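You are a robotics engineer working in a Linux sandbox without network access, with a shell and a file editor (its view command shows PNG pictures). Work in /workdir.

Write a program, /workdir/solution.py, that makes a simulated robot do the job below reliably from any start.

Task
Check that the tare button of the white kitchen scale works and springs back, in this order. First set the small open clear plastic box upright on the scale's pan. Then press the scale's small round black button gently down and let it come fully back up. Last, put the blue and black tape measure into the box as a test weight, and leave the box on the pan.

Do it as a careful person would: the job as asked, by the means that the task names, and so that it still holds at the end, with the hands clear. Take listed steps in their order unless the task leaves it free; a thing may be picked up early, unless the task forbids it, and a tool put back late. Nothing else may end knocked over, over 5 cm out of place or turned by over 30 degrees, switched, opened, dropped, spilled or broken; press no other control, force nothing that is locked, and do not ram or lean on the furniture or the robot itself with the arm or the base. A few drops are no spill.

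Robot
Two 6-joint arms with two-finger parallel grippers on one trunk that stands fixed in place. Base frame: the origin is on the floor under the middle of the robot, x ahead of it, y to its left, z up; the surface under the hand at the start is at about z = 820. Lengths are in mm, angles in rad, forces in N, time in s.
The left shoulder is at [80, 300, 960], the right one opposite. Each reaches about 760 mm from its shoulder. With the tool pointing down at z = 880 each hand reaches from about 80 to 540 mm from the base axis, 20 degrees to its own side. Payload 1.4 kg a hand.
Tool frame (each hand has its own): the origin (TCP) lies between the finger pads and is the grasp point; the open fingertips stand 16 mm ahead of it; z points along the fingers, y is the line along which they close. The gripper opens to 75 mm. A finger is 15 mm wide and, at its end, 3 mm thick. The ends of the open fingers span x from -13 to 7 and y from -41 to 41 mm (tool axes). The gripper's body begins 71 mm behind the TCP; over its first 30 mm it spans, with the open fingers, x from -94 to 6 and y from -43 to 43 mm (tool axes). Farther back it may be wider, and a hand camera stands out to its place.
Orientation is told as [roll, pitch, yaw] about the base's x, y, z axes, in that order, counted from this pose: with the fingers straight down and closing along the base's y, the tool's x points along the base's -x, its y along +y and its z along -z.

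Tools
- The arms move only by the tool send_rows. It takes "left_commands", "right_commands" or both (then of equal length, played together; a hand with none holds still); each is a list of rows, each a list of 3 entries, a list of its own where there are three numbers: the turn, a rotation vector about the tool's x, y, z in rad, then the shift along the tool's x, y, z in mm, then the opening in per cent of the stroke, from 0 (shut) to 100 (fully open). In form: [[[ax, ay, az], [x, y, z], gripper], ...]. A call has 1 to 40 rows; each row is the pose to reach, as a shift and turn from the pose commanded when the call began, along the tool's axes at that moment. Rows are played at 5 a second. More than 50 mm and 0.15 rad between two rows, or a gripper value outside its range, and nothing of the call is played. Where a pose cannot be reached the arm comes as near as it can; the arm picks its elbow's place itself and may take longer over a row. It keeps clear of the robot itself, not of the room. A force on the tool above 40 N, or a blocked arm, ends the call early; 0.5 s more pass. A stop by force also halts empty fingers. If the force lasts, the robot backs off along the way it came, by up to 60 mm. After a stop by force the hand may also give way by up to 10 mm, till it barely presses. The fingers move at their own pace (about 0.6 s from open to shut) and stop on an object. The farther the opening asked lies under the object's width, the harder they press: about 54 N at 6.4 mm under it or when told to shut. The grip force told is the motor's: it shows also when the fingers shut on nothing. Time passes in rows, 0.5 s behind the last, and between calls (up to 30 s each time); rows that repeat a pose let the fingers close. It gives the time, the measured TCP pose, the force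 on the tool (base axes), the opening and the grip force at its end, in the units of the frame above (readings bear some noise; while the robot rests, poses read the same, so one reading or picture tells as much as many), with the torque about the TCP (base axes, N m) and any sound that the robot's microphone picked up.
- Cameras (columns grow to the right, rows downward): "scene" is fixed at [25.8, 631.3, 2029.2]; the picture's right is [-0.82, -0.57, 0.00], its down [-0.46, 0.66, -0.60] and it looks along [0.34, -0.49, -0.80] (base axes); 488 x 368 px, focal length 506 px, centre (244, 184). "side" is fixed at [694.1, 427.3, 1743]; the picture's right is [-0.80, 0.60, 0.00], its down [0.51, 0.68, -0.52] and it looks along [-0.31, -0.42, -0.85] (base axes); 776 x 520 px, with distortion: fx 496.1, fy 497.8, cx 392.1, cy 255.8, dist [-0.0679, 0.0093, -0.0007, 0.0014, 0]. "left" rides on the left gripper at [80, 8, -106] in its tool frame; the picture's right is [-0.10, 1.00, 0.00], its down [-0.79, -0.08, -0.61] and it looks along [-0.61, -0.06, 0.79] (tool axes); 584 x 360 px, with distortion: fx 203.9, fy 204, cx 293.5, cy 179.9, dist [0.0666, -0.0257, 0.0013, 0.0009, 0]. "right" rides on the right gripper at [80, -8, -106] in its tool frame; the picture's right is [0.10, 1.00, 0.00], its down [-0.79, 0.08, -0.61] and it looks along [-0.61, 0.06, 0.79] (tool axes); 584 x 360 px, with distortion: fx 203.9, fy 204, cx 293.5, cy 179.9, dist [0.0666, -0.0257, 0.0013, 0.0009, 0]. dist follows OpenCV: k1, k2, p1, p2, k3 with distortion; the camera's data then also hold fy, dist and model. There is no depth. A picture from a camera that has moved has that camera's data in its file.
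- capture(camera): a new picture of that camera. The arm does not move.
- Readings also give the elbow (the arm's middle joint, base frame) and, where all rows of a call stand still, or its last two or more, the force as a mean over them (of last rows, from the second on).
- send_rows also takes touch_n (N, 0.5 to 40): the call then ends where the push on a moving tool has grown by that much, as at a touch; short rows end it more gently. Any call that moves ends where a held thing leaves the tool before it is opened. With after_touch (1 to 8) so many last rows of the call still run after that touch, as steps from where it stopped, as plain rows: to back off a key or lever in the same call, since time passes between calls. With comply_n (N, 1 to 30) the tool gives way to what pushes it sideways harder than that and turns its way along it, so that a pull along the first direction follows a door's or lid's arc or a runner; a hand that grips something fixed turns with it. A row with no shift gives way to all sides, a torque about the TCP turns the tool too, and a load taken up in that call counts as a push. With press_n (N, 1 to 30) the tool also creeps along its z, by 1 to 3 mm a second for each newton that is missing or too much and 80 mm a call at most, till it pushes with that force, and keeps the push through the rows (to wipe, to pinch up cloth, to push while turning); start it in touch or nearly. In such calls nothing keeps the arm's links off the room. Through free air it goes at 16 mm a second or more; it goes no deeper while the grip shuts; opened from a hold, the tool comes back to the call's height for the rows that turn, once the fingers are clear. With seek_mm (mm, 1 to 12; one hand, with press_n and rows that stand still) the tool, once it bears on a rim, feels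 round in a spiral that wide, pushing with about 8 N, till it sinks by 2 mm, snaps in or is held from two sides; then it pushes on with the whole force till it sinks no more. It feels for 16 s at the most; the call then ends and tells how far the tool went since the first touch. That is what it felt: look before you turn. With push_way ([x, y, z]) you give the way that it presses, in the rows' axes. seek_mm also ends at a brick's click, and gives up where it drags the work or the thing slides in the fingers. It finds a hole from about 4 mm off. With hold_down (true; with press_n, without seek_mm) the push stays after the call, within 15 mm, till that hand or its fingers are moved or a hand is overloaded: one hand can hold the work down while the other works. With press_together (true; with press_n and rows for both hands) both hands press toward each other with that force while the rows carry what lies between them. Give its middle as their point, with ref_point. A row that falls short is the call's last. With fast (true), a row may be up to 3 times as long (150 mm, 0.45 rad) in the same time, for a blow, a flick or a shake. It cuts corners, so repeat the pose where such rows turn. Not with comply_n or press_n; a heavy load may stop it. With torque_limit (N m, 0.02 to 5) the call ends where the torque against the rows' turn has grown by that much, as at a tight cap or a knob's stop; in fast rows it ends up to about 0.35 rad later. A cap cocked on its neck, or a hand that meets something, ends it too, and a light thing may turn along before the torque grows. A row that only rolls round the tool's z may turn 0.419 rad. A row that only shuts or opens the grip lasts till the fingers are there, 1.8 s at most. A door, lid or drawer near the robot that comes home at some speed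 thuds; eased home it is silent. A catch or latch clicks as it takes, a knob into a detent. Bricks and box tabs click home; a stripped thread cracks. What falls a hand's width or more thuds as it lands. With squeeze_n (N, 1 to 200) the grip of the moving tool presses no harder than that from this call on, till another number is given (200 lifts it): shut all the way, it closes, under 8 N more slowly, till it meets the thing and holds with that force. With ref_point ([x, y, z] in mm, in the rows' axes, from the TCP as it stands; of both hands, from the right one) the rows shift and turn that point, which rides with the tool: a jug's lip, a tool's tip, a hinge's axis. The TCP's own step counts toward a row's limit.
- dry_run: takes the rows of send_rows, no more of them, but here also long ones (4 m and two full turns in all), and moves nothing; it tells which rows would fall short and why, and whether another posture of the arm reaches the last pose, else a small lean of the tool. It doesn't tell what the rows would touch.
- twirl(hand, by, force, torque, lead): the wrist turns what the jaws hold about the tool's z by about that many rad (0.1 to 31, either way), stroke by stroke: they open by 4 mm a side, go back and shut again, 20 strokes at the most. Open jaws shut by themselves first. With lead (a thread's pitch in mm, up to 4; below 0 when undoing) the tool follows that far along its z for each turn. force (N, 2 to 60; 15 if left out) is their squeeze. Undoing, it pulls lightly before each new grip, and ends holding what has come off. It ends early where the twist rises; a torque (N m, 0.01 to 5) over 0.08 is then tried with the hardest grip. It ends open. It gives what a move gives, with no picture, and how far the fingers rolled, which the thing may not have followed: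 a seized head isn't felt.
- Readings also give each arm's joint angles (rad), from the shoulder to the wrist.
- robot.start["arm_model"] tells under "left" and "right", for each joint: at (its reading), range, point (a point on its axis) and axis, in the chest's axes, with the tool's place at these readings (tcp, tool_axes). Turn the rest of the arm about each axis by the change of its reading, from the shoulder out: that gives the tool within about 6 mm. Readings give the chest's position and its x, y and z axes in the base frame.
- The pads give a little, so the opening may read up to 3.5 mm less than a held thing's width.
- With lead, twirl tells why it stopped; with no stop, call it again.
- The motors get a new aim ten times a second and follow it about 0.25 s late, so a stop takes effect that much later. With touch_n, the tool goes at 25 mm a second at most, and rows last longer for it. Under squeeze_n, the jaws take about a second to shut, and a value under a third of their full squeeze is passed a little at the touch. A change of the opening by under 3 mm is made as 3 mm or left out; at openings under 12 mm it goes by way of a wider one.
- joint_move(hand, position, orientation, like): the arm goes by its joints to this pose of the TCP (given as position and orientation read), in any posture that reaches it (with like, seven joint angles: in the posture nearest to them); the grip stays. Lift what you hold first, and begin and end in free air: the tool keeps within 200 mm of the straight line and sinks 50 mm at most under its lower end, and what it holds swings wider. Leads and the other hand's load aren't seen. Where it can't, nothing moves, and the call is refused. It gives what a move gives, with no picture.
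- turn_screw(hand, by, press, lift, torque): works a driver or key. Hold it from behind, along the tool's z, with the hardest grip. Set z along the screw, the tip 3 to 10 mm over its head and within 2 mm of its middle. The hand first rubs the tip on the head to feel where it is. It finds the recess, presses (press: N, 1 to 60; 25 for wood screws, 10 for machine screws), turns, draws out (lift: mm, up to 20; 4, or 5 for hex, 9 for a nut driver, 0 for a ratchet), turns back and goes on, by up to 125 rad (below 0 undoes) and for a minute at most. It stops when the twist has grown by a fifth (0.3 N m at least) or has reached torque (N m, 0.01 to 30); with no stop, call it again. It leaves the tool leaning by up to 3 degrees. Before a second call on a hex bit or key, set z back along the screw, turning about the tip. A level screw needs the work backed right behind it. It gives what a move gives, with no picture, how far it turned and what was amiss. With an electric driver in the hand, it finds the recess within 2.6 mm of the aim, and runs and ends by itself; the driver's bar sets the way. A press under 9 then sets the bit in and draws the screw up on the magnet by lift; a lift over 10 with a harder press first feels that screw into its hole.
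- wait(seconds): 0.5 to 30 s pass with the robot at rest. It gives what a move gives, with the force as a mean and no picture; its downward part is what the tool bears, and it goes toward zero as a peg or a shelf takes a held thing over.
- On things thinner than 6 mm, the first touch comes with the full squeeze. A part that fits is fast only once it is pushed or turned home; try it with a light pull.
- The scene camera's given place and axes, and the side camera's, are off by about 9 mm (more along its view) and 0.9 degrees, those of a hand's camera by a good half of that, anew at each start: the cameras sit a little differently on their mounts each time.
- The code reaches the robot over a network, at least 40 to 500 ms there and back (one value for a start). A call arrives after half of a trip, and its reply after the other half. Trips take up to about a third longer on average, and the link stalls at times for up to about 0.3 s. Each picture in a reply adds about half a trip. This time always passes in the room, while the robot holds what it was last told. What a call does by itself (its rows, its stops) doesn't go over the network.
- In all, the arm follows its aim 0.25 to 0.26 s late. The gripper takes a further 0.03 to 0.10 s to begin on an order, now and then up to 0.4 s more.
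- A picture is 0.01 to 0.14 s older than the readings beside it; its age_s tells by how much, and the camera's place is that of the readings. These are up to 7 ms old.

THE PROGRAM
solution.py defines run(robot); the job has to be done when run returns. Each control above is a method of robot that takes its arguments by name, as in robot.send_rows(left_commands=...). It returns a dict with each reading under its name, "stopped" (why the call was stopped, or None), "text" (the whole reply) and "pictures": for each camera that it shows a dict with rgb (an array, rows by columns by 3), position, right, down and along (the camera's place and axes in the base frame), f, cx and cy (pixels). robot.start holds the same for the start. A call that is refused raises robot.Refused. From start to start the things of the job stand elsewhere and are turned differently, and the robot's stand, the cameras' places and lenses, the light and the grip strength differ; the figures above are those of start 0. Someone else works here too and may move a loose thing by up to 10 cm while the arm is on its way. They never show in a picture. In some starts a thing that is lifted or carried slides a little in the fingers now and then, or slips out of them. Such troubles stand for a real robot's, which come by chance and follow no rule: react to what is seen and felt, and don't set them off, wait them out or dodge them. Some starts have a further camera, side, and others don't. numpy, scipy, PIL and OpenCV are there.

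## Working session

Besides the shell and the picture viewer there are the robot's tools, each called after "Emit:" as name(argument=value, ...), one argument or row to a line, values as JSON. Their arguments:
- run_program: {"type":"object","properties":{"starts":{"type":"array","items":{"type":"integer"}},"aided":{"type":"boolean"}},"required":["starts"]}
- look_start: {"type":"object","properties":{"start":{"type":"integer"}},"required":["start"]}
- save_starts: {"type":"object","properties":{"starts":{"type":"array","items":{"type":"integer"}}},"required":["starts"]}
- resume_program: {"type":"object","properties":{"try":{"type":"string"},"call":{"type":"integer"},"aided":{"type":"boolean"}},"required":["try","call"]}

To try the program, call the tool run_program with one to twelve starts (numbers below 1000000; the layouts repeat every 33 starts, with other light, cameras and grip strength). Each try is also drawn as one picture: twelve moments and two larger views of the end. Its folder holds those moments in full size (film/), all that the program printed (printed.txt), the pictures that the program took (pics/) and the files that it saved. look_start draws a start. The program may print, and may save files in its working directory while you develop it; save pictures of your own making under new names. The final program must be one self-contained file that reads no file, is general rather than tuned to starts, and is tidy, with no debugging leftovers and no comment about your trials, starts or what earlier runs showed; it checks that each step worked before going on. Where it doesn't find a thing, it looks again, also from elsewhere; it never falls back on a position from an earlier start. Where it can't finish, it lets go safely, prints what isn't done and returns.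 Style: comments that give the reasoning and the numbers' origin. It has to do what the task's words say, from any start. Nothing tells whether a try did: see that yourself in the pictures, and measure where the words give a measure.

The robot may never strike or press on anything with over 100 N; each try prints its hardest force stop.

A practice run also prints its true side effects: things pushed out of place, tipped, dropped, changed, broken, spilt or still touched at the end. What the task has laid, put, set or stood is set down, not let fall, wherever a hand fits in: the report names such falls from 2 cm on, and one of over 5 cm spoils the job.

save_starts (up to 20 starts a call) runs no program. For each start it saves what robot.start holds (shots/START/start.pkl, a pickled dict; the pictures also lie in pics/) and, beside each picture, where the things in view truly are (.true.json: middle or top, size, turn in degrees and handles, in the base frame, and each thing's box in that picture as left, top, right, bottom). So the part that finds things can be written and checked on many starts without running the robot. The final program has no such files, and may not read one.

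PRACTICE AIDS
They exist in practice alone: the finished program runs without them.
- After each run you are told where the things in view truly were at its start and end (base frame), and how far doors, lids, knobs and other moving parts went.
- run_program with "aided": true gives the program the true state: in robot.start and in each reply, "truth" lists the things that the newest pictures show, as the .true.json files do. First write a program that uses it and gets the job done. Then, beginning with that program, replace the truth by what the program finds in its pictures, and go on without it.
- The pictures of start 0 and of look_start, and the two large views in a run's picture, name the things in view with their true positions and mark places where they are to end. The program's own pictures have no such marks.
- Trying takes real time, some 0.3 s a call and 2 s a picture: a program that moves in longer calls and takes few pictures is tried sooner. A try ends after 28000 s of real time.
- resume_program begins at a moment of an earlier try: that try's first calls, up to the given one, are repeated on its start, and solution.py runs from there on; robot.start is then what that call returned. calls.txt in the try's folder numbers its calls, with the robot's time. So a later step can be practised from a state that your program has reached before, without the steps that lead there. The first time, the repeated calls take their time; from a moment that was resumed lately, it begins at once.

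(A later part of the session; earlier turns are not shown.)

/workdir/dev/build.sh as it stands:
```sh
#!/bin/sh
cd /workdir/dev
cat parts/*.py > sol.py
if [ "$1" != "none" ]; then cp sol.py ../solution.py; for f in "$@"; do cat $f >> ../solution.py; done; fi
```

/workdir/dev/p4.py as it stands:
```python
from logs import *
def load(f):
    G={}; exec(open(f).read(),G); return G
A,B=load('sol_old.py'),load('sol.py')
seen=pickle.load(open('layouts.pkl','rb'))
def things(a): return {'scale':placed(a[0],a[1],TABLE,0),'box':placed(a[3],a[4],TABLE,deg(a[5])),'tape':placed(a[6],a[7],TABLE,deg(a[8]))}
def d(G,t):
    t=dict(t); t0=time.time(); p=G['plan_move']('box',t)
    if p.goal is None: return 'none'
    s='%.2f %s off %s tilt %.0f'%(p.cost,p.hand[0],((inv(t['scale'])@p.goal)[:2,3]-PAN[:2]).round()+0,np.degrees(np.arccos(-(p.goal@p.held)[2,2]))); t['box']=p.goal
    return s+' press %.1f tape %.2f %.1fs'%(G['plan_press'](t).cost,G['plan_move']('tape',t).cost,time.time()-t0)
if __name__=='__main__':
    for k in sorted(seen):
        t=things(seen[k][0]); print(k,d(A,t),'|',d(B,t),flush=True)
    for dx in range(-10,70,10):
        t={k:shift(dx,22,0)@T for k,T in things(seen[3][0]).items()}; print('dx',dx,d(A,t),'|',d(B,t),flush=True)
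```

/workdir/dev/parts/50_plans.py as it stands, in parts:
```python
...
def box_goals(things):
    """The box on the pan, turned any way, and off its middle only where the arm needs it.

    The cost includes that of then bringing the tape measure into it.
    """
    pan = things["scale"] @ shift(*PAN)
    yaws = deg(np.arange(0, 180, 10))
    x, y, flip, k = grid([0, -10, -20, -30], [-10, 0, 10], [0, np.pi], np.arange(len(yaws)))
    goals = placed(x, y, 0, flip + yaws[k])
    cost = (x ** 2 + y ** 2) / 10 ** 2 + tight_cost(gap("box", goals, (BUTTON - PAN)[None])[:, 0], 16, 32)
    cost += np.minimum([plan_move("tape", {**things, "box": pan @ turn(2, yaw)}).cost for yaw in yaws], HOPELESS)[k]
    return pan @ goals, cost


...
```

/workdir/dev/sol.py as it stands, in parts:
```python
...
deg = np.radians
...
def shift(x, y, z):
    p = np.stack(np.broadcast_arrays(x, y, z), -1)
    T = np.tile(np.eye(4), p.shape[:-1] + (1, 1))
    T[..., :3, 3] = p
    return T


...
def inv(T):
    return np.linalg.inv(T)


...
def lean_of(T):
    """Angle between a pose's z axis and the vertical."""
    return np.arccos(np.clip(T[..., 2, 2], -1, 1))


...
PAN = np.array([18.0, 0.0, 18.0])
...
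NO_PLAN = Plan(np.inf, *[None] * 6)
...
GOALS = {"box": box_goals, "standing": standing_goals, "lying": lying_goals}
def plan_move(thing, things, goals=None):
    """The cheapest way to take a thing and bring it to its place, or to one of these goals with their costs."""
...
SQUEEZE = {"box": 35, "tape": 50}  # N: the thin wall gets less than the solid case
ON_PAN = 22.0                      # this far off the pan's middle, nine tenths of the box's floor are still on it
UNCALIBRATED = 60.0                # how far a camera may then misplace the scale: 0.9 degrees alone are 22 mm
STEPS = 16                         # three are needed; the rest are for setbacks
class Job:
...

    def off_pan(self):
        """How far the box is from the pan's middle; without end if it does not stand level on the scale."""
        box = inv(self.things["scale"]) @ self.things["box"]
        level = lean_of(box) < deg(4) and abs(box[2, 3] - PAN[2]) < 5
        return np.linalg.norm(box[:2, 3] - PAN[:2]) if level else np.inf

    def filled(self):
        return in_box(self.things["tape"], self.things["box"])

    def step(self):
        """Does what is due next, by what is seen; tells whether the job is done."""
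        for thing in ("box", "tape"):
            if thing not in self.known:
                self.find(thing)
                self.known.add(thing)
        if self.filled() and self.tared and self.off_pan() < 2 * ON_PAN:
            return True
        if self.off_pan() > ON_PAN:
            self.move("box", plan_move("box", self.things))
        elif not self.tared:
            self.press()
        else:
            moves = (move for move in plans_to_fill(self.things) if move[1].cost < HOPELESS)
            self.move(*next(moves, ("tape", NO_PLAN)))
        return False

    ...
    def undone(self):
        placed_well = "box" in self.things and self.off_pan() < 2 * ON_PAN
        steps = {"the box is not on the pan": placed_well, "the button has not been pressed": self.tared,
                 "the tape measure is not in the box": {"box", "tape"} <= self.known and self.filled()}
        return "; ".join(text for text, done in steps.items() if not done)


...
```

```bash
cd /workdir/dev; export OMP_NUM_THREADS=1; python3 - <<'E'
p='parts/70_job.py'; s=open(p).read()
def rep(a,b):
    global s
    assert a in s,a
    s=s.replace(a,b)
rep('''    def off_pan(self):
        """How far the box is from the pan's middle; without end if it does not stand level on the scale."""
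        box = inv(self.things["scale"]) @ self.things["box"]
        level = lean_of(box) < deg(4) and abs(box[2, 3] - PAN[2]) < 5
        return np.linalg.norm(box[:2, 3] - PAN[:2]) if level else np.inf
''','''    def off_pan(self, T):
        """How far a box at pose T is from the pan's middle; without end if it does not stand level on the scale."""
        box = inv(self.things["scale"]) @ T
        level = lean_of(box) < deg(4) and abs(box[2, 3] - PAN[2]) < 5
        return np.linalg.norm(box[:2, 3] - PAN[:2]) if level else np.inf

    def on_pan(self):
        return "box" in self.things and self.off_pan(self.things["box"]) < ON_PAN

    def can_centre(self):
        """Whether the box stands off the pan's middle and a hand can do clearly better, as at full stretch none can."""
        off = self.off_pan(self.things["box"])
        plan = plan_move("box", self.things) if off > CENTRED else NO_PLAN
        return plan is not NO_PLAN and self.off_pan(plan.goal) < off - 8
''')
rep('''        if self.filled() and self.tared and self.off_pan() < 2 * ON_PAN:
            return True
        if self.off_pan() > ON_PAN:
''','''        if self.on_pan() and self.tared and self.filled():
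            return True
        if not self.on_pan() or self.can_centre():
''')
rep('''        placed_well = "box" in self.things and self.off_pan() < 2 * ON_PAN
        steps = {"the box is not on the pan": placed_well,''','''        steps = {"the box is not on the pan": self.on_pan(),''')
rep('''ON_PAN = 22.0                      # this far off the pan's middle, nine tenths of the box's floor are still on it
''','''CENTRED = 22.0                     # this far off the pan's middle, nine tenths of the box's floor are still on it
ON_PAN = 44.0                      # and this far off, seven tenths: it still stands firmly
''')
open(p,'w').write(s)
E
./build.sh none; cat > p5.py <<'E'
from p4 import *
for dy in (22,-20,-100):
  for dx in range(10,110,10):
    t={k:shift(dx,dy,0)@T for k,T in things(seen[3][0]).items()}; s=d(B,t); p=B['plan_move']('box',t)
    if p.goal is None: print(dy,dx,'none'); break
    t['box']=p.goal; print(dy,dx,s,'| again',d(B,t),flush=True)
E
python3 p5.py; cat lens.py trouble2.py | head -90; awk 'length>120' sol.py
```

```text
22 10 11.25 r off [-20. -10.] tilt 56 press 1.1 tape 2.44 0.7s | again 4.95 l off [0. 0.] tilt 55 press 0.6 tape 2.75 0.6s
22 20 16.63 r off [-30. -10.] tilt 56 press 1.0 tape 2.55 0.6s | again 5.67 l off [0. 0.] tilt 55 press 1.0 tape 3.27 0.5s
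22 30 none
-20 10 7.14 r off [-10.   0.] tilt 56 press 0.5 tape 3.27 0.6s | again 6.36 l off [0. 0.] tilt 60 press 0.5 tape 3.46 0.6s
-20 20 8.77 r off [-10.   0.] tilt 56 press 0.6 tape 3.46 0.6s | again 7.64 r off [0. 0.] tilt 60 press 0.6 tape 3.77 0.5s
-20 30 12.02 r off [-20.   0.] tilt 56 press 0.6 tape 3.46 0.5s | again 8.55 r off [-10.   0.] tilt 60 press 0.6 tape 3.77 0.5s
-20 40 18.42 r off [-30.   0.] tilt 56 press 1.0 tape 3.57 0.5s | again 11.03 r off [  0. -10.] tilt 65 press 1.0 tape 6.29 0.4s
-20 50 none
-100 10 7.33 r off [0. 0.] tilt 51 press 0.2 tape 5.85 0.5s | again 7.55 r off [0. 0.] tilt 51 press 0.2 tape 5.85 0.5s
-100 20 10.15 r off [0. 0.] tilt 51 press 0.4 tape 7.73 0.5s | again 9.77 r off [0. 0.] tilt 56 press 0.4 tape 7.73 0.5s
-100 30 11.54 r off [0. 0.] tilt 56 press 0.4 tape 8.93 0.4s | again 11.58 r off [0. 0.] tilt 56 press 0.4 tape 8.93 0.4s
-100 40 63.55 r off [-10.   0.] tilt 56 press 0.5 tape 10.27 0.4s | again 63.55 r off [0. 0.] tilt 60 press 0.5 tape inf 0.4s
-100 50 64.70 r off [-10.   0.] tilt 56 press 0.6 tape inf 0.4s | again 63.89 r off [0. 0.] tilt 60 press 0.6 tape inf 0.4s
-100 60 67.70 r off [-20.   0.] tilt 56 press 0.6 tape inf 0.4s | again 64.35 r off [-10.   0.] tilt 60 press 0.6 tape inf 0.4s
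-100 70 72.70 r off [-30.   0.] tilt 56 press 1.0 tape inf 0.4s | again 65.86 r off [-10.   0.] tilt 65 press 1.0 tape inf 0.4s
-100 80 none
# ======== DEV: worse cameras. start = 3300 * mode + layout
import os as _os
_MODE = int(_os.getcwd().split("start")[-1]) // 3300
STEPS = 10
if _os.getcwd().endswith('start428'): _MODE = 13
_vi = View.__init__; _rng = np.random.default_rng(1)
def _vi2(self, name, picture):
    rgb = np.asarray(picture["rgb"]).astype(np.float32)
    if _MODE == 14 and name == "left": rgb *= 1.8
    if _MODE == 15: rgb *= 1.5
    if _MODE == 16: rgb = rgb * 0.55 + _rng.normal(0, 2.0, rgb.shape)
    if _MODE == 17: rgb = cv2.GaussianBlur(rgb, (0, 0), 0.9) + _rng.normal(0, 1.5, rgb.shape)
    if _MODE == 18 and name not in HANDS: rgb = 100 + _rng.normal(0, 2.0, rgb.shape)
    _vi(self, name, {**picture, "rgb": rgb.clip(0, 255).round().astype(np.uint8)})
View.__init__ = _vi2
_ri = Rig.__init__
def _ri2(self, robot):
    if _MODE in (13, 17, 18): robot.start = {**robot.start, "pictures": {k: v for k, v in robot.start["pictures"].items() if k != "side"}}
    _ri(self, robot)
Rig.__init__ = _ri2
# ======== DEV: false alarms, to practise put_back. start = 3300 * mode + layout
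import os as _os
_N = int(_os.getcwd().split("start")[-1]); _MODE = _N // 3300; _DONE = []
STEPS = 11
import inspect as _ins
_chk = Job.check
def _chk2(self, thing, hand):
    fr = [f.function for f in _ins.stack()[:4]]
    if not _DONE and "take" not in fr and "move" in fr and (_MODE, thing) in ((8, "box"), (9, "scale")):
        _DONE.append(1); note("TROUBLE", _MODE); raise Setback("false alarm")
    return _chk(self, thing, hand)
Job.check = _chk2
_loose = Load.loose
def _loose2(self):
    if getattr(self, "fake", False): return True
    if not _DONE:
        m, S = middle(self.thing, self.pose()), JOB[0].things["scale"]
        side = abs(m[1] - S[1, 3])
        if (_MODE, self.thing) == (10, "box") and side < 200 or (_MODE, self.thing) == (11, "box") and side < 110 or (_MODE, self.thing) == (12, "tape") and side < 260:
            _DONE.append(1); note("TROUBLE", _MODE, m); self.fake = True; return True
    return _loose(self)
Load.loose = _loose2
```

```bash
cd /workdir/dev; cat > far.py <<'E'
# ======== DEV: far goals. mode 19: the first box plan only; mode 20: all of them
_bg = box_goals; _MOVED = []
def _bg2(things):
    goals, cost = _bg(things)
    if _MODE == 20 or _MODE == 19 and not _MOVED:
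        cost = np.where((inv(things["scale"]) @ goals)[:, 0, 3] - PAN[0] < -25, cost, np.inf)
    return goals, cost
GOALS["box"] = _bg2
_mv = Job.move
def _mv2(self, thing, plan):
    _mv(self, thing, plan); _MOVED.append(1)
Job.move = _mv2
E
./build.sh log.py lens.py far.py; echo $((19*3300+3)) $((20*3300+3)) $((19*3300+9)) $((20*3300+26))
```

```text
62703 66003 62709 66026
```

Emit:
run_program(
  starts=[351,428,59403,62703,66003,62709,66026],
  aided=true,
)

```text
start 351: the program ran to its end; ended at 462 s after 190 calls; force stops 0; side effects: none; picture: runs/033_start351/film.png
truly, at the start (base frame, mm): small lidded box middle [551.0, -328.0, 850.0], turned 172.0 degrees; kitchen scale pan top [568.0, -134.0, 838.0], turned -90.0 degrees; kitchen scale tare button middle [464.0, -189.0, 839.0], slid to -0.0 (shut 0.0, open 2.0); tape measure middle [537.0, 4.0, 853.0], turned 60.0 degrees; marker pen middle [520.0, 296.0, 829.0], turned 90.0 degrees; thread cone middle [795.0, 215.0, 879.0], turned 90.0 degrees; thread cone middle [795.0, 405.0, 879.0], turned 90.0 degrees; thread cone middle [820.0, 320.0, 879.0], turned 90.0 degrees
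truly, at the end (base frame, mm): small lidded box middle [566.0, -133.0, 868.0], turned -140.0 degrees; kitchen scale tare button middle [464.0, -189.0, 839.0], slid to -0.0 (shut 0.0, open 2.0); tape measure middle [565.0, -133.0, 875.0], turned 42.0 degrees; marker pen middle [520.0, 296.0, 829.0], turned 90.0 degrees
truly, parts that move: kitchen scale tare button slides from 0 (shut) to 2 (open) mm: -0 at the start, -0 to 2 on the way, -0 at the end; top packing chest drawer slides from 0 (shut) to 368 (open) mm: 0 at the start, 0 to 0 on the way, 0 at the end; desk lamp switch slides from 0 (shut) to 2 (open) mm: -0 at the start, -0 to -0 on the way, -0 at the end
Looking again, because the box seems to have been moved.
The tare button sprang back, and the display shows zero.
Done: the box is on the pan, tared, with the tape measure in it.

start 428: the program ran to its end; ended at 477 s after 192 calls; force stops 0; side effects: none; picture: runs/033_start428/film.png
truly, at the start (base frame, mm): small lidded box middle [607.0, -395.0, 850.0], turned -175.0 degrees; kitchen scale pan top [618.0, -82.0, 838.0], turned -90.0 degrees; kitchen scale tare button middle [514.0, -137.0, 839.0], slid to -0.0 (shut 0.0, open 2.0); tape measure middle [575.0, 124.0, 853.0], turned 1.0 degrees; marker pen middle [570.0, 348.0, 829.0], turned 90.0 degrees; kitchen scale middle [600.0, -82.0, 829.0], turned -90.0 degrees; thread cone middle [845.0, 265.0, 879.0], turned 90.0 degrees
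truly, at the end (base frame, mm): small lidded box middle [620.0, -83.0, 868.0], turned 160.0 degrees; kitchen scale pan top [618.0, -82.0, 838.0], turned -90.0 degrees; kitchen scale tare button middle [514.0, -137.0, 839.0], slid to -0.0 (shut 0.0, open 2.0); tape measure middle [606.0, -75.0, 875.0], turned -20.0 degrees; marker pen middle [570.0, 348.0, 829.0], turned 90.0 degrees
truly, parts that move: kitchen scale tare button slides from 0 (shut) to 2 (open) mm: -0 at the start, -0 to 2 on the way, -0 at the end; top packing chest drawer slides from 0 (shut) to 368 (open) mm: 0 at the start, 0 to 0 on the way, 0 at the end; desk lamp switch slides from 0 (shut) to 2 (open) mm: -0 at the start, -0 to -0 on the way, -0 at the end; right packing chest door turns from 0 (shut) to 108 (open) degrees: 0 at the start, 0 to 0 on the way, 0 at the end
Looking again, because the box seems to have been moved.
The tare button sprang back, and the display shows zero.
Done: the box is on the pan, tared, with the tape measure in it.

start 59403: the program ran to its end; ended at 499 s after 223 calls; force stops 0; side effects: none; picture: runs/033_start59403/film.png
truly, at the start (base frame, mm): small lidded box middle [636.0, -291.0, 850.0], turned 102.0 degrees; kitchen scale pan top [690.0, 20.0, 838.0], turned -90.0 degrees; kitchen scale tare button middle [586.0, -35.0, 839.0], slid to -0.0 (shut 0.0, open 2.0); tape measure middle [659.0, 264.0, 853.0], turned -146.0 degrees; marker pen middle [642.0, 450.0, 829.0], turned 90.0 degrees; kitchen scale middle [672.0, 20.0, 829.0], turned -90.0 degrees; top packing chest drawer middle [635.0, -50.0, 644.0], slid to 0.0 (shut 0.0, open 368.0); thread cone middle [845.0, 265.0, 879.0], turned 90.0 degrees
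truly, at the end (base frame, mm): small lidded box middle [675.0, 2.0, 868.0], turned 149.0 degrees; kitchen scale pan top [690.0, 20.0, 838.0], turned -90.0 degrees; kitchen scale tare button middle [586.0, -35.0, 839.0], slid to -0.0 (shut 0.0, open 2.0); tape measure middle [659.0, 13.0, 875.0], turned 148.0 degrees; marker pen middle [642.0, 450.0, 829.0], turned 90.0 degrees
truly, parts that move: kitchen scale tare button slides from 0 (shut) to 2 (open) mm: -0 at the start, -0 to 2 on the way, -0 at the end; top packing chest drawer slides from 0 (shut) to 368 (open) mm: 0 at the start, 0 to 0 on the way, 0 at the end
Looking again, because the box seems to have been moved.
The tare button sprang back, and the display shows zero.
Done: the box is on the pan, tared, with the tape measure in it.

start 62703: the program ran to its end; ended at 450 s after 219 calls; force stops 0; side effects: none; picture: runs/033_start62703/film.png
truly, at the start (base frame, mm): small lidded box middle [636.0, -291.0, 850.0], turned 102.0 degrees; kitchen scale pan top [690.0, 20.0, 838.0], turned -90.0 degrees; kitchen scale tare button middle [586.0, -35.0, 839.0], slid to -0.0 (shut 0.0, open 2.0); tape measure middle [659.0, 264.0, 853.0], turned -146.0 degrees; marker pen middle [642.0, 450.0, 829.0], turned 90.0 degrees; kitchen scale middle [672.0, 20.0, 829.0], turned -90.0 degrees; top packing chest drawer middle [635.0, -50.0, 644.0], slid to 0.0 (shut 0.0, open 368.0); thread cone middle [845.0, 265.0, 879.0], turned 90.0 degrees
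truly, at the end (base frame, mm): small lidded box middle [690.0, 19.0, 868.0], turned 170.0 degrees; kitchen scale pan top [690.0, 20.0, 838.0], turned -90.0 degrees; kitchen scale tare button middle [586.0, -35.0, 839.0], slid to -0.0 (shut 0.0, open 2.0); tape measure middle [677.0, 21.0, 875.0], turned 171.0 degrees; marker pen middle [642.0, 450.0, 829.0], turned 90.0 degrees
truly, parts that move: kitchen scale tare button slides from 0 (shut) to 2 (open) mm: -0 at the start, -0 to 2 on the way, -0 at the end; top packing chest drawer slides from 0 (shut) to 368 (open) mm: 0 at the start, 0 to 0 on the way, 0 at the end
The tare button sprang back, and the display shows zero.
Done: the box is on the pan, tared, with the tape measure in it.

start 66003: the program ran to its end; ended at 484 s after 201 calls; force stops 0; side effects: none; picture: runs/033_start66003/film.png
truly, at the start (base frame, mm): small lidded box middle [636.0, -291.0, 850.0], turned 102.0 degrees; kitchen scale pan top [690.0, 20.0, 838.0], turned -90.0 degrees; kitchen scale tare button middle [586.0, -35.0, 839.0], slid to -0.0 (shut 0.0, open 2.0); tape measure middle [659.0, 264.0, 853.0], turned -146.0 degrees; marker pen middle [642.0, 450.0, 829.0], turned 90.0 degrees; kitchen scale middle [672.0, 20.0, 829.0], turned -90.0 degrees; top packing chest drawer middle [635.0, -50.0, 644.0], slid to 0.0 (shut 0.0, open 368.0); thread cone middle [845.0, 265.0, 879.0], turned 90.0 degrees
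truly, at the end (base frame, mm): small lidded box middle [693.0, 21.0, 868.0], turned 160.0 degrees; kitchen scale pan top [690.0, 20.0, 838.0], turned -90.0 degrees; kitchen scale tare button middle [586.0, -35.0, 839.0], slid to -0.0 (shut 0.0, open 2.0); tape measure middle [682.0, 26.0, 875.0], turned 160.0 degrees
truly, parts that move: kitchen scale tare button slides from 0 (shut) to 2 (open) mm: -0 at the start, -0 to 2 on the way, -0 at the end; top packing chest drawer slides from 0 (shut) to 368 (open) mm: 0 at the start, 0 to 0 on the way, 0 at the end
Looking again, because the box seems to have been moved.
The tare button sprang back, and the display shows zero.
Done: the box is on the pan, tared, with the tape measure in it.

start 62709: the program ran to its end; ended at 488 s after 217 calls; force stops 0; side effects: none; picture: runs/033_start62709/film.png
truly, at the start (base frame, mm): small lidded box middle [589.0, -241.0, 850.0], turned 154.0 degrees; kitchen scale pan top [601.0, 70.0, 838.0], turned -90.0 degrees; kitchen scale tare button middle [497.0, 15.0, 839.0], slid to -0.0 (shut 0.0, open 2.0); tape measure middle [470.0, 340.0, 853.0], turned -108.0 degrees; marker pen middle [553.0, 500.0, 829.0], turned 90.0 degrees; kitchen scale middle [583.0, 70.0, 829.0], turned -90.0 degrees; thread cone middle [795.0, 315.0, 879.0], turned 90.0 degrees; thread cone middle [820.0, 230.0, 879.0], turned 90.0 degrees; top packing chest drawer middle [585.0, 0.0, 644.0], slid to 0.0 (shut 0.0, open 368.0); thread cone middle [820.0, 420.0, 879.0], turned 90.0 degrees; desk lamp cord middle [829.0, -377.0, 848.0]; thread cone middle [795.0, 505.0, 879.0], turned 90.0 degrees
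truly, at the end (base frame, mm): small lidded box middle [601.0, 68.0, 868.0], turned -180.0 degrees; kitchen scale pan top [601.0, 70.0, 838.0], turned -90.0 degrees; kitchen scale tare button middle [497.0, 15.0, 839.0], slid to -0.0 (shut 0.0, open 2.0); tape measure middle [603.0, 66.0, 875.0], turned -179.0 degrees; marker pen middle [553.0, 500.0, 829.0], turned 90.0 degrees
truly, parts that move: kitchen scale tare button slides from 0 (shut) to 2 (open) mm: -0 at the start, -0 to 2 on the way, -0 at the end; top packing chest drawer slides from 0 (shut) to 368 (open) mm: 0 at the start, 0 to 0 on the way, 0 at the end
The tare button sprang back, and the display shows zero.
Done: the box is on the pan, tared, with the tape measure in it.

start 66026: the program ran to its end; ended at 448 s after 199 calls; force stops 0; side effects: none; picture: runs/033_start66026/film.png
truly, at the start (base frame, mm): small lidded box middle [563.0, -213.0, 850.0], turned 55.0 degrees; kitchen scale pan top [618.0, -6.0, 838.0], turned -90.0 degrees; kitchen scale tare button middle [514.0, -61.0, 839.0], slid to -0.0 (shut 0.0, open 2.0); tape measure middle [501.0, 151.0, 853.0], turned 175.0 degrees; marker pen middle [570.0, 424.0, 829.0], turned 90.0 degrees; kitchen scale middle [600.0, -6.0, 829.0], turned -90.0 degrees; glass storage jar middle [830.0, -206.0, 886.0], turned 90.0 degrees; thread cone middle [845.0, 315.0, 879.0], turned 90.0 degrees; lid middle [830.0, -206.0, 954.0], turned 90.0 degrees
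truly, at the end (base frame, mm): small lidded box middle [592.0, -7.0, 868.0], turned -10.0 degrees; kitchen scale pan top [618.0, -6.0, 838.0], turned -90.0 degrees; kitchen scale tare button middle [514.0, -61.0, 839.0], slid to -0.0 (shut 0.0, open 2.0); tape measure middle [601.0, -9.0, 875.0], turned 167.0 degrees; marker pen middle [570.0, 424.0, 829.0], turned 90.0 degrees
truly, parts that move: kitchen scale tare button slides from 0 (shut) to 2 (open) mm: -0 at the start, -0 to 2 on the way, -0 at the end; top packing chest drawer slides from 0 (shut) to 368 (open) mm: 0 at the start, 0 to 0 on the way, 0 at the end; desk lamp switch slides from 0 (shut) to 2 (open) mm: -0 at the start, -0 to -0 on the way, -0 at the end
The tare button sprang back, and the display shows zero.
Done: the box is on the pan, tared, with the tape measure in it.
```

```bash
cd /workdir/runs; for r in 033_start59403 033_start66003; do echo $r; grep -E "calibrate|move|take|inspect|press|RAISED" $r/notes.txt | cut -c1-210; done
```

```text
033_start59403
[0 t0 v0] calibrate [] scale [672.2  42.6 838. ] yaw 2 lean 0 true [672.  20. 829.] yaw -90.0 tilt 0
[47 t130 v20] inspect ['box'] True [ 644.5 -272.5  850.5] yaw 104 lean 0 true [ 636. -291.  850.] yaw 102.0 tilt 0
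[51 t151 v22] inspect ['tape'] True [649.6 289.  853. ] yaw 36 lean 0 true [659. 264. 853.] yaw -146.0 tilt 1
[56 t179 v24] take ['box'] cost 8.0 right tilt 56 lead 0 width 8.4 off [ 1.5 -1.3  1.3]
[56 t179 v24] move ['box'] [682.1  34.8 869.6] yaw 152 lean 1 goal [680.5  32.9 868.5] yaw 152 lean 0
[99 t248 v39] inspect ['box'] True [677.3  22.2 868.5] yaw 151 lean 0 true [675.   2. 868.] yaw 149.0 tilt 0
[109 t281 v43] check ['box', 'left'] RAISED Setback('the box seems to have been moved')
[104 t268 v41] take ['box'] RAISED Setback('the box seems to have been moved')
[104 t268 v41] move ['box'] RAISED Setback('the box seems to have been moved')
[111 t281 v45] inspect ['box'] True [678.7  24.7 868.5] yaw 150 lean 0 true [675.   2. 868.] yaw 149.0 tilt 0
[115 t291 v47] inspect ['tape'] True [650.5 291.2 853. ] yaw 39 lean 0 true [659. 264. 853.] yaw -146.0 tilt 1
[119 t304 v49] press [] None
[167 t388 v53] take ['tape'] cost 2.6 left tilt 60 lead 0 width 31.8 off [ 0.5  0.2 -2.2]
[167 t388 v53] move ['tape'] [662.1  33.6 875.4] yaw -30 lean 1 goal [665.6  32.2 875. ] yaw -30 lean 0
[214 t467 v66] inspect ['box'] True [682.   23.4 868.5] yaw 150 lean 0 true [675.   2. 868.] yaw 149.0 tilt 0
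[218 t480 v68] inspect ['tape'] True [662.4  35.1 875. ] yaw 150 lean 0 true [659.  13. 875.] yaw 148.0 tilt 1
033_start66003
[0 t0 v0] calibrate [] scale [671.2  37.8 838. ] yaw 2 lean 0 true [672.  20. 829.] yaw -90.0 tilt 0
[36 t91 v16] inspect ['box'] True [ 643.7 -277.3  850.5] yaw 103 lean 0 true [ 636. -291.  850.] yaw 102.0 tilt 0
[40 t110 v18] inspect ['tape'] True [649.6 282.3 853. ] yaw 32 lean 0 true [659. 264. 853.] yaw -146.0 tilt 1
[45 t138 v20] take ['box'] cost 14.0 right tilt 56 lead 0 width 8.5 off [ 0.8 -0.9  0.3]
[45 t138 v20] move ['box'] [662.3  40.5 869.8] yaw 162 lean 1 goal [659.2  37.5 868.5] yaw 162 lean 0
[91 t221 v38] inspect ['box'] True [662.5  39.1 868.5] yaw 160 lean 0 true [663.  20. 868.] yaw 159.0 tilt 0
[98 t257 v40] check ['box', 'right'] RAISED Setback('the box seems to have been moved')
[96 t243 v40] press [] RAISED Setback('the box seems to have been moved')
[102 t261 v43] inspect ['box'] True [691.8  40.7 868.5] yaw 161 lean 0 true [693.  21. 868.] yaw 160.0 tilt 0
[107 t278 v45] inspect ['tape'] True [649.7 282.7 853. ] yaw 32 lean 0 true [659. 264. 853.] yaw -146.0 tilt 1
[111 t294 v47] press [] None
[147 t363 v54] take ['tape'] cost 2.4 left tilt 60 lead 0 width 32.0 off [-0.4 -0.3 -2.8]
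[147 t363 v54] move ['tape'] [678.7  45.2 875.1] yaw -19 lean 0 goal [677.6  45.5 875. ] yaw -19 lean 0
[192 t445 v70] inspect ['box'] True [693.2  39.  868.5] yaw 160 lean 0 true [693.  21. 868.] yaw 160.0 tilt 0
[196 t458 v72] inspect ['tape'] True [678.7  44.7 875. ] yaw 162 lean 0 true [682.  26. 875.] yaw 160.0 tilt 1
```

```bash
cd /workdir/dev; python3 - <<'E'
p='parts/70_job.py'; s=open(p).read()
a='''"""Whether the box stands off the pan's middle and a hand can do clearly better, as at full stretch none can."""'''
assert a in s
s=s.replace(a,'''"""Whether the box is off the pan's middle, and a hand reaches far enough to do clearly better."""''')
open(p,'w').write(s)
p='parts/50_plans.py'; s=open(p).read()
a='''    The cost includes that of then bringing the tape measure into it.
'''
assert a in s
s=s.replace(a,'''    It keeps clear of the button. The cost includes that of then bringing the tape measure into it.
''')
open(p,'w').write(s)
E
./build.sh; cd ..; awk 'length>120' solution.py; grep -nE "open\(|pickle|DEV|import os|truth" solution.py; python3 -m pyflakes solution.py 2>&1 | head; python3 -c "import ast;ast.parse(open('solution.py').read())"; wc -l solution.py; md5sum solution.py; cp solution.py dev/solution_v6.py; cp -r dev/parts dev/parts_v6
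```

```text
python3.13: No module named pyflakes
1722 solution.py
a2c7975b17c9cec969018ef8bdf4eaa3  solution.py
```

Emit:
run_program(
  starts=[495,496,497,498,499,500,501,502,503,504],
)

```text
start 495: the program ran to its end; ended at 418 s after 192 calls; force stops 0; side effects: none; picture: runs/034_start495/film.png
truly, at the start (base frame, mm): small lidded box middle [534.0, -248.0, 850.0], turned -111.0 degrees; kitchen scale pan top [525.0, 70.0, 838.0], turned -90.0 degrees; kitchen scale tare button middle [421.0, 15.0, 839.0], slid to -0.0 (shut 0.0, open 2.0); tape measure middle [542.0, 339.0, 853.0], turned -75.0 degrees; marker pen middle [477.0, 500.0, 829.0], turned 90.0 degrees; kitchen scale middle [507.0, 70.0, 829.0], turned -90.0 degrees; glass storage jar middle [737.0, -130.0, 886.0], turned 90.0 degrees; lid middle [737.0, -130.0, 954.0], turned 90.0 degrees; thread cone middle [795.0, 315.0, 879.0], turned 90.0 degrees; wide funnel middle [697.0, 30.0, 857.0], turned 90.0 degrees; top packing chest drawer middle [585.0, 0.0, 644.0], slid to 0.0 (shut 0.0, open 368.0); thread cone middle [820.0, 230.0, 879.0], turned 90.0 degrees; desk lamp cord middle [829.0, -377.0, 848.0]; thread cone middle [820.0, 420.0, 879.0], turned 90.0 degrees; thread cone middle [795.0, 505.0, 879.0], turned 90.0 degrees
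truly, at the end (base frame, mm): small lidded box middle [529.0, 77.0, 868.0], turned -80.0 degrees; kitchen scale pan top [525.0, 70.0, 838.0], turned -90.0 degrees; kitchen scale tare button middle [421.0, 15.0, 839.0], slid to -0.0 (shut 0.0, open 2.0); tape measure middle [528.0, 78.0, 875.0], turned -81.0 degrees; marker pen middle [477.0, 500.0, 829.0], turned 90.0 degrees
truly, parts that move: kitchen scale tare button slides from 0 (shut) to 2 (open) mm: -0 at the start, -0 to 2 on the way, -0 at the end; top packing chest drawer slides from 0 (shut) to 368 (open) mm: 0 at the start, 0 to 0 on the way, 0 at the end
Looking again, because the box seems to have been moved.
The tare button sprang back, and the display shows zero.
Done: the box is on the pan, tared, with the tape measure in it.

start 496: the program ran to its end; ended at 504 s after 242 calls; force stops 0; side effects: none; picture: runs/034_start496/film.png
truly, at the start (base frame, mm): small lidded box middle [532.0, -213.0, 850.0], turned -125.0 degrees; kitchen scale pan top [518.0, 26.0, 838.0], turned -90.0 degrees; kitchen scale tare button middle [414.0, -29.0, 839.0], slid to -0.0 (shut 0.0, open 2.0); tape measure middle [582.0, 246.0, 853.0], turned -171.0 degrees; marker pen middle [470.0, 456.0, 829.0], turned 90.0 degrees; kitchen scale middle [500.0, 26.0, 829.0], turned -90.0 degrees; top packing chest drawer middle [535.0, -100.0, 644.0], slid to 0.0 (shut 0.0, open 368.0); glass storage jar middle [730.0, -174.0, 886.0], turned 90.0 degrees; lid middle [730.0, -174.0, 954.0], turned 90.0 degrees; thread cone middle [745.0, 215.0, 879.0], turned 90.0 degrees; thread cone middle [745.0, 405.0, 879.0], turned 90.0 degrees; thread cone middle [770.0, 320.0, 879.0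], turned 90.0 degrees; wide funnel middle [690.0, -14.0, 857.0], turned 90.0 degrees; thread cone middle [770.0, 130.0, 879.0], turned 90.0 degrees; desk lamp cord middle [779.0, -477.0, 848.0]
truly, at the end (base frame, mm): small lidded box middle [520.0, 24.0, 868.0], turned -170.0 degrees; kitchen scale pan top [518.0, 26.0, 838.0], turned -90.0 degrees; kitchen scale tare button middle [414.0, -29.0, 839.0], slid to -0.0 (shut 0.0, open 2.0); tape measure middle [515.0, 22.0, 875.0], turned -173.0 degrees; marker pen middle [470.0, 456.0, 829.0], turned 90.0 degrees
truly, parts that move: kitchen scale tare button slides from 0 (shut) to 2 (open) mm: -0 at the start, -0 to 2 on the way, -0 at the end; top packing chest drawer slides from 0 (shut) to 368 (open) mm: 0 at the start, 0 to 0 on the way, 0 at the end
Looking again, because the box seems to have been moved.
The tare button sprang back, and the display shows zero.
Looking again, because the tape has slid to the fingertips.
Done: the box is on the pan, tared, with the tape measure in it.

start 497: the program ran to its end; ended at 486 s after 218 calls; force stops 0; side effects: none; picture: runs/034_start497/film.png
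truly, at the start (base frame, mm): small lidded box middle [596.0, -310.0, 850.0], turned 50.0 degrees; kitchen scale pan top [618.0, -60.0, 838.0], turned -90.0 degrees; kitchen scale tare button middle [514.0, -115.0, 839.0], slid to -0.0 (shut 0.0, open 2.0); tape measure middle [580.0, 119.0, 853.0], turned -135.0 degrees; marker pen middle [570.0, 370.0, 829.0], turned 90.0 degrees; kitchen scale middle [600.0, -60.0, 829.0], turned -90.0 degrees; top packing chest drawer middle [635.0, -50.0, 644.0], slid to 0.0 (shut 0.0, open 368.0); glass storage jar middle [830.0, -260.0, 886.0], turned 90.0 degrees; lid middle [830.0, -260.0, 954.0], turned 90.0 degrees; wide funnel middle [790.0, -100.0, 857.0], turned 90.0 degrees; thread cone middle [845.0, 265.0, 879.0], turned 90.0 degrees
truly, at the end (base frame, mm): small lidded box middle [616.0, -61.0, 868.0], turned 50.0 degrees; kitchen scale pan top [618.0, -60.0, 838.0], turned -90.0 degrees; kitchen scale tare button middle [514.0, -115.0, 839.0], slid to -0.0 (shut 0.0, open 2.0); tape measure middle [614.0, -65.0, 875.0], turned -130.0 degrees; marker pen middle [570.0, 370.0, 829.0], turned 90.0 degrees
truly, parts that move: kitchen scale tare button slides from 0 (shut) to 2 (open) mm: -0 at the start, -0 to 2 on the way, -0 at the end; top packing chest drawer slides from 0 (shut) to 368 (open) mm: 0 at the start, 0 to 0 on the way, 0 at the end; desk lamp switch slides from 0 (shut) to 2 (open) mm: -0 at the start, -0 to -0 on the way, -0 at the end
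Looking again, because the box seems to have been moved.
The tare button sprang back, and the display shows zero.
Looking again, because the right arm stopped: stopped in row 7 (right hand): the held thing left the tool; the commanded pose is now the measured one.
Done: the box is on the pan, tared, with the tape measure in it.

start 498: the program ran to its end; ended at 438 s after 194 calls; force stops 0; side effects: none; picture: runs/034_start498/film.png
truly, at the start (base frame, mm): small lidded box middle [636.0, -291.0, 850.0], turned 102.0 degrees; kitchen scale pan top [690.0, 20.0, 838.0], turned -90.0 degrees; kitchen scale tare button middle [586.0, -35.0, 839.0], slid to -0.0 (shut 0.0, open 2.0); tape measure middle [659.0, 264.0, 853.0], turned -146.0 degrees; marker pen middle [642.0, 450.0, 829.0], turned 90.0 degrees; kitchen scale middle [672.0, 20.0, 829.0], turned -90.0 degrees; top packing chest drawer middle [635.0, -50.0, 644.0], slid to 0.0 (shut 0.0, open 368.0); thread cone middle [845.0, 265.0, 879.0], turned 90.0 degrees
truly, at the end (base frame, mm): small lidded box middle [676.0, 15.0, 868.0], turned 148.0 degrees; kitchen scale pan top [690.0, 20.0, 838.0], turned -90.0 degrees; kitchen scale tare button middle [586.0, -35.0, 839.0], slid to -0.0 (shut 0.0, open 2.0); tape measure middle [674.0, 14.0, 875.0], turned 149.0 degrees
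truly, parts that move: kitchen scale tare button slides from 0 (shut) to 2 (open) mm: -0 at the start, -0 to 2 on the way, -0 at the end; top packing chest drawer slides from 0 (shut) to 368 (open) mm: 0 at the start, 0 to 0 on the way, 0 at the end
The tare button sprang back, and the display shows zero.
Done: the box is on the pan, tared, with the tape measure in it.

start 499: the program ran to its end; ended at 544 s after 225 calls; force stops 0; side effects: none; picture: runs/034_start499/film.png
truly, at the start (base frame, mm): small lidded box middle [573.0, -191.0, 850.0], turned -2.0 degrees; kitchen scale pan top [518.0, 42.0, 838.0], turned -90.0 degrees; kitchen scale tare button middle [414.0, -13.0, 839.0], slid to -0.0 (shut 0.0, open 2.0); tape measure middle [562.0, 198.0, 853.0], turned -97.0 degrees; marker pen middle [470.0, 472.0, 829.0], turned 90.0 degrees; kitchen scale middle [500.0, 42.0, 829.0], turned -90.0 degrees; thread cone middle [745.0, 315.0, 879.0], turned 90.0 degrees; glass storage jar middle [730.0, -158.0, 886.0], turned 90.0 degrees; lid middle [730.0, -158.0, 954.0], turned 90.0 degrees; thread cone middle [770.0, 230.0, 879.0], turned 90.0 degrees; desk lamp cord middle [779.0, -377.0, 848.0]; thread cone middle [770.0, 420.0, 879.0], turned 90.0 degrees; thread cone middle [745.0, 505.0, 879.0], turned 90.0 degrees; top packing chest drawer middle [535.0, 0.0, 644.0], slid to 0.0 (shut 0.0, open 368.0); wide funnel middle [690.0, 2.0, 857.0], turned 90.0 degrees; desk lamp middle [651.0, -610.0, 1048.0], turned -70.0 degrees
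truly, at the end (base frame, mm): small lidded box middle [516.0, 41.0, 868.0], turned -50.0 degrees; kitchen scale pan top [518.0, 42.0, 838.0], turned -90.0 degrees; kitchen scale tare button middle [414.0, -13.0, 839.0], slid to -0.0 (shut 0.0, open 2.0); tape measure middle [516.0, 41.0, 875.0], turned -49.0 degrees; marker pen middle [470.0, 472.0, 829.0], turned 90.0 degrees
truly, parts that move: kitchen scale tare button slides from 0 (shut) to 2 (open) mm: -0 at the start, -0 to 2 on the way, -0 at the end; top packing chest drawer slides from 0 (shut) to 368 (open) mm: 0 at the start, 0 to 0 on the way, 0 at the end; desk lamp switch slides from 0 (shut) to 2 (open) mm: -0 at the start, -0 to -0 on the way, -0 at the end
Looking again, because the box seems to have been moved.
The tare button sprang back, and the display shows zero.
Done: the box is on the pan, tared, with the tape measure in it.

start 500: the program ran to its end; ended at 739 s after 334 calls; force stops 0; side effects: none; picture: runs/034_start500/film.png
truly, at the start (base frame, mm): small lidded box middle [591.0, -204.0, 850.0], turned -134.0 degrees; kitchen scale pan top [568.0, 29.0, 838.0], turned -90.0 degrees; kitchen scale tare button middle [464.0, -26.0, 839.0], slid to -0.0 (shut 0.0, open 2.0); tape measure middle [480.0, 195.0, 853.0], turned 3.0 degrees; marker pen middle [520.0, 459.0, 829.0], turned 90.0 degrees; kitchen scale middle [550.0, 29.0, 829.0], turned -90.0 degrees; top packing chest drawer middle [585.0, -100.0, 644.0], slid to 0.0 (shut 0.0, open 368.0); glass storage jar middle [780.0, -171.0, 886.0], turned 90.0 degrees; thread cone middle [795.0, 215.0, 879.0], turned 90.0 degrees; lid middle [780.0, -171.0, 954.0], turned 90.0 degrees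; thread cone middle [795.0, 405.0, 879.0], turned 90.0 degrees; thread cone middle [820.0, 320.0, 879.0], turned 90.0 degrees
truly, at the end (base frame, mm): small lidded box middle [572.0, 31.0, 868.0], turned 168.0 degrees; kitchen scale pan top [568.0, 29.0, 838.0], turned -90.0 degrees; kitchen scale tare button middle [464.0, -26.0, 839.0], slid to -0.0 (shut 0.0, open 2.0); tape measure middle [569.0, 34.0, 875.0], turned -14.0 degrees; marker pen middle [520.0, 459.0, 829.0], turned 90.0 degrees
truly, parts that move: kitchen scale tare button slides from 0 (shut) to 2 (open) mm: -0 at the start, -0 to 2 on the way, -0 at the end; top packing chest drawer slides from 0 (shut) to 368 (open) mm: 0 at the start, 0 to 0 on the way, 0 at the end
Looking again, because the box seems to have been moved.
Looking again, because the scale seems to have been moved.
Looking again, because the scale seems to have been moved.
The tare button sprang back, and the display shows zero.
Done: the box is on the pan, tared, with the tape measure in it.

start 501: the program ran to its end; ended at 383 s after 186 calls; force stops 0; side effects: none; picture: runs/034_start501/film.png
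truly, at the start (base frame, mm): small lidded box middle [526.0, -284.0, 850.0], turned 121.0 degrees; kitchen scale pan top [585.0, -30.0, 838.0], turned -90.0 degrees; kitchen scale tare button middle [481.0, -85.0, 839.0], slid to -0.0 (shut 0.0, open 2.0); tape measure middle [601.0, 309.0, 853.0], turned -70.0 degrees; marker pen middle [537.0, 400.0, 829.0], turned 90.0 degrees; kitchen scale middle [567.0, -30.0, 829.0], turned -90.0 degrees
truly, at the end (base frame, mm): small lidded box middle [583.0, -32.0, 868.0], turned 149.0 degrees; kitchen scale pan top [585.0, -30.0, 838.0], turned -90.0 degrees; kitchen scale tare button middle [481.0, -85.0, 839.0], slid to -0.0 (shut 0.0, open 2.0); tape measure middle [584.0, -32.0, 875.0], turned -29.0 degrees; marker pen middle [537.0, 400.0, 829.0], turned 90.0 degrees
truly, parts that move: kitchen scale tare button slides from 0 (shut) to 2 (open) mm: -0 at the start, -0 to 2 on the way, -0 at the end; top packing chest drawer slides from 0 (shut) to 368 (open) mm: 0 at the start, 0 to 0 on the way, 0 at the end
The tare button sprang back, and the display shows zero.
Done: the box is on the pan, tared, with the tape measure in it.

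start 502: the program ran to its end; ended at 429 s after 173 calls; force stops 0; side effects: none; picture: runs/034_start502/film.png
truly, at the start (base frame, mm): small lidded box middle [526.0, -282.0, 850.0], turned 154.0 degrees; kitchen scale pan top [518.0, -65.0, 838.0], turned -90.0 degrees; kitchen scale tare button middle [414.0, -120.0, 839.0], slid to -0.0 (shut 0.0, open 2.0); tape measure middle [567.0, 158.0, 853.0], turned -32.0 degrees; marker pen middle [470.0, 365.0, 829.0], turned 90.0 degrees; thread cone middle [745.0, 265.0, 879.0], turned 90.0 degrees; thread cone middle [770.0, 370.0, 879.0], turned 90.0 degrees; thread cone middle [745.0, 455.0, 879.0], turned 90.0 degrees; kitchen scale middle [500.0, -65.0, 829.0], turned -90.0 degrees; thread cone middle [770.0, 180.0, 879.0], turned 90.0 degrees; desk lamp middle [651.0, -660.0, 1048.0], turned -70.0 degrees; top packing chest drawer middle [535.0, -50.0, 644.0], slid to 0.0 (shut 0.0, open 368.0)
truly, at the end (base frame, mm): small lidded box middle [521.0, -65.0, 868.0], turned 150.0 degrees; kitchen scale pan top [518.0, -65.0, 838.0], turned -90.0 degrees; kitchen scale tare button middle [414.0, -120.0, 839.0], slid to -0.0 (shut 0.0, open 2.0); tape measure middle [527.0, -72.0, 875.0], turned -29.0 degrees; marker pen middle [470.0, 365.0, 829.0], turned 90.0 degrees
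truly, parts that move: kitchen scale tare button slides from 0 (shut) to 2 (open) mm: -0 at the start, -0 to 2 on the way, -0 at the end; top packing chest drawer slides from 0 (shut) to 368 (open) mm: 0 at the start, 0 to 0 on the way, 0 at the end; desk lamp switch slides from 0 (shut) to 2 (open) mm: -0 at the start, -0 to -0 on the way, -0 at the end
The tare button sprang back, and the display shows zero.
Done: the box is on the pan, tared, with the tape measure in it.

start 503: the program ran to its end; ended at 385 s after 184 calls; force stops 0; side effects: none; picture: runs/034_start503/film.png
truly, at the start (base frame, mm): small lidded box middle [581.0, -177.0, 850.0], turned 89.0 degrees; kitchen scale pan top [568.0, 75.0, 838.0], turned -90.0 degrees; kitchen scale tare button middle [464.0, 20.0, 839.0], slid to -0.0 (shut 0.0, open 2.0); tape measure middle [507.0, 330.0, 853.0], turned 70.0 degrees; marker pen middle [520.0, 505.0, 829.0], turned 90.0 degrees; kitchen scale middle [550.0, 75.0, 829.0], turned -90.0 degrees; top packing chest drawer middle [585.0, -50.0, 644.0], slid to 0.0 (shut 0.0, open 368.0); thread cone middle [795.0, 265.0, 879.0], turned 90.0 degrees; glass storage jar middle [780.0, -125.0, 886.0], turned 90.0 degrees; lid middle [780.0, -125.0, 954.0], turned 90.0 degrees; thread cone middle [795.0, 455.0, 879.0], turned 90.0 degrees; thread cone middle [820.0, 370.0, 879.0], turned 90.0 degrees; wide funnel middle [740.0, 35.0, 857.0], turned 90.0 degrees; thread cone middle [820.0, 180.0, 879.0], turned 90.0 degrees
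truly, at the end (base frame, mm): small lidded box middle [569.0, 75.0, 868.0], turned 30.0 degrees; kitchen scale pan top [568.0, 75.0, 838.0], turned -90.0 degrees; kitchen scale tare button middle [464.0, 20.0, 839.0], slid to -0.0 (shut 0.0, open 2.0); tape measure middle [568.0, 74.0, 875.0], turned 31.0 degrees; marker pen middle [520.0, 505.0, 829.0], turned 90.0 degrees
truly, parts that move: kitchen scale tare button slides from 0 (shut) to 2 (open) mm: -0 at the start, -0 to 2 on the way, -0 at the end; top packing chest drawer slides from 0 (shut) to 368 (open) mm: 0 at the start, 0 to 0 on the way, 0 at the end; left packing chest door turns from 0 (shut) to 108 (open) degrees: 0 at the start, 0 to 0 on the way, 0 at the end
The tare button sprang back, and the display shows zero.
Done: the box is on the pan, tared, with the tape measure in it.

start 504: the program ran to its end; ended at 445 s after 212 calls; force stops 0; side effects: none; picture: runs/034_start504/film.png
truly, at the start (base frame, mm): small lidded box middle [589.0, -241.0, 850.0], turned 154.0 degrees; kitchen scale pan top [601.0, 70.0, 838.0], turned -90.0 degrees; kitchen scale tare button middle [497.0, 15.0, 839.0], slid to -0.0 (shut 0.0, open 2.0); tape measure middle [470.0, 340.0, 853.0], turned -108.0 degrees; marker pen middle [553.0, 500.0, 829.0], turned 90.0 degrees; kitchen scale middle [583.0, 70.0, 829.0], turned -90.0 degrees; thread cone middle [795.0, 315.0, 879.0], turned 90.0 degrees; thread cone middle [820.0, 230.0, 879.0], turned 90.0 degrees; top packing chest drawer middle [585.0, 0.0, 644.0], slid to 0.0 (shut 0.0, open 368.0); thread cone middle [820.0, 420.0, 879.0], turned 90.0 degrees; desk lamp cord middle [829.0, -377.0, 848.0]; thread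 cone middle [795.0, 505.0, 879.0], turned 90.0 degrees
truly, at the end (base frame, mm): small lidded box middle [597.0, 69.0, 868.0], turned -170.0 degrees; kitchen scale pan top [601.0, 70.0, 838.0], turned -90.0 degrees; kitchen scale tare button middle [497.0, 15.0, 839.0], slid to -0.0 (shut 0.0, open 2.0); tape measure middle [595.0, 71.0, 875.0], turned -171.0 degrees; marker pen middle [553.0, 500.0, 829.0], turned 90.0 degrees
truly, parts that move: kitchen scale tare button slides from 0 (shut) to 2 (open) mm: -0 at the start, -0 to 2 on the way, -0 at the end; top packing chest drawer slides from 0 (shut) to 368 (open) mm: 0 at the start, 0 to 0 on the way, 0 at the end
The tare button sprang back, and the display shows zero.
Done: the box is on the pan, tared, with the tape measure in it.
```

```bash
cd /workdir/runs; grep -n -i -B3 -A12 "left the tool" 034_start497/calls.txt | cut -c1-200 | head -50; tail -5 034_start497/calls.txt | cut -c1-200; echo; grep -n capture 034_start500/calls.txt | cut -c1-90 | sed -n 18,90p | tr '\n' ';' | cut -c1-4000; ls 034_start500/pics | head -5; ls 034_start500
```

```text
214 471.0 s send_rows
215 471.1 s capture
216 477.4 s send_rows
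217 477.6 s capture
218 485.6 s send_rows

39:39 116.6 s capture;42:42 134.6 s capture;44:44 142.6 s capture;47:47 158.0 s capture;48:48 158.3 s capture;49:49 158.7 s capture;51:51 163.8 s capture;53:53 167.7 s capture;55:55 176.4 s capture;57:57 184.7 s capture;60:60 197.6 s capture;62:62 204.7 s capture;65:65 217.6 s capture;66:66 217.9 s capture;67:67 218.2 s capture;70:70 223.6 s capture;71:71 223.9 s capture;72:72 224.2 s capture;81:81 244.1 s capture;83:83 247.0 s capture;85:85 249.8 s capture;87:87 252.5 s capture;89:89 255.4 s capture;91:91 258.2 s capture;92:92 258.8 s capture;93:93 259.1 s capture;94:94 259.5 s capture;98:98 265.7 s capture;100:100 268.6 s capture;102:102 271.7 s capture;104:104 274.6 s capture;106:106 277.5 s capture;108:108 279.9 s capture;121:121 310.1 s capture;123:123 317.8 s capture;126:126 329.7 s capture;128:128 336.8 s capture;131:131 351.2 s capture;132:132 351.5 s capture;133:133 351.9 s capture;135:135 355.4 s capture;136:136 355.8 s capture;137:137 356.1 s capture;146:146 375.6 s capture;148:148 378.3 s capture;150:150 381.2 s capture;152:152 383.9 s capture;154:154 386.7 s capture;156:156 389.4 s capture;158:158 392.1 s capture;159:159 392.7 s capture;160:160 393.0 s capture;161:161 393.3 s capture;164:164 397.8 s capture;166:166 400.5 s capture;168:168 403.2 s capture;170:170 405.9 s capture;172:172 408.6 s capture;174:174 411.3 s capture;176:176 413.8 s capture;189:189 441.8 s capture;191:191 449.9 s capture;194:194 462.6 s capture;196:196 469.6 s capture;199:199 482.0 s capture;200:200 482.4 s capture;201:201 482.7 s capture;203:203 486.4 s capture;204:204 486.8 s capture;205:205 487.1 s capture;214:214 506.6 s capture;216:216 509.3 s capture;218:218 512.0 s capture;
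000_left.json
000_left.png
000_right.json
000_right.png
000_scene.json
calls.txt
film
film.png
pics
printed.txt
solution.py
```

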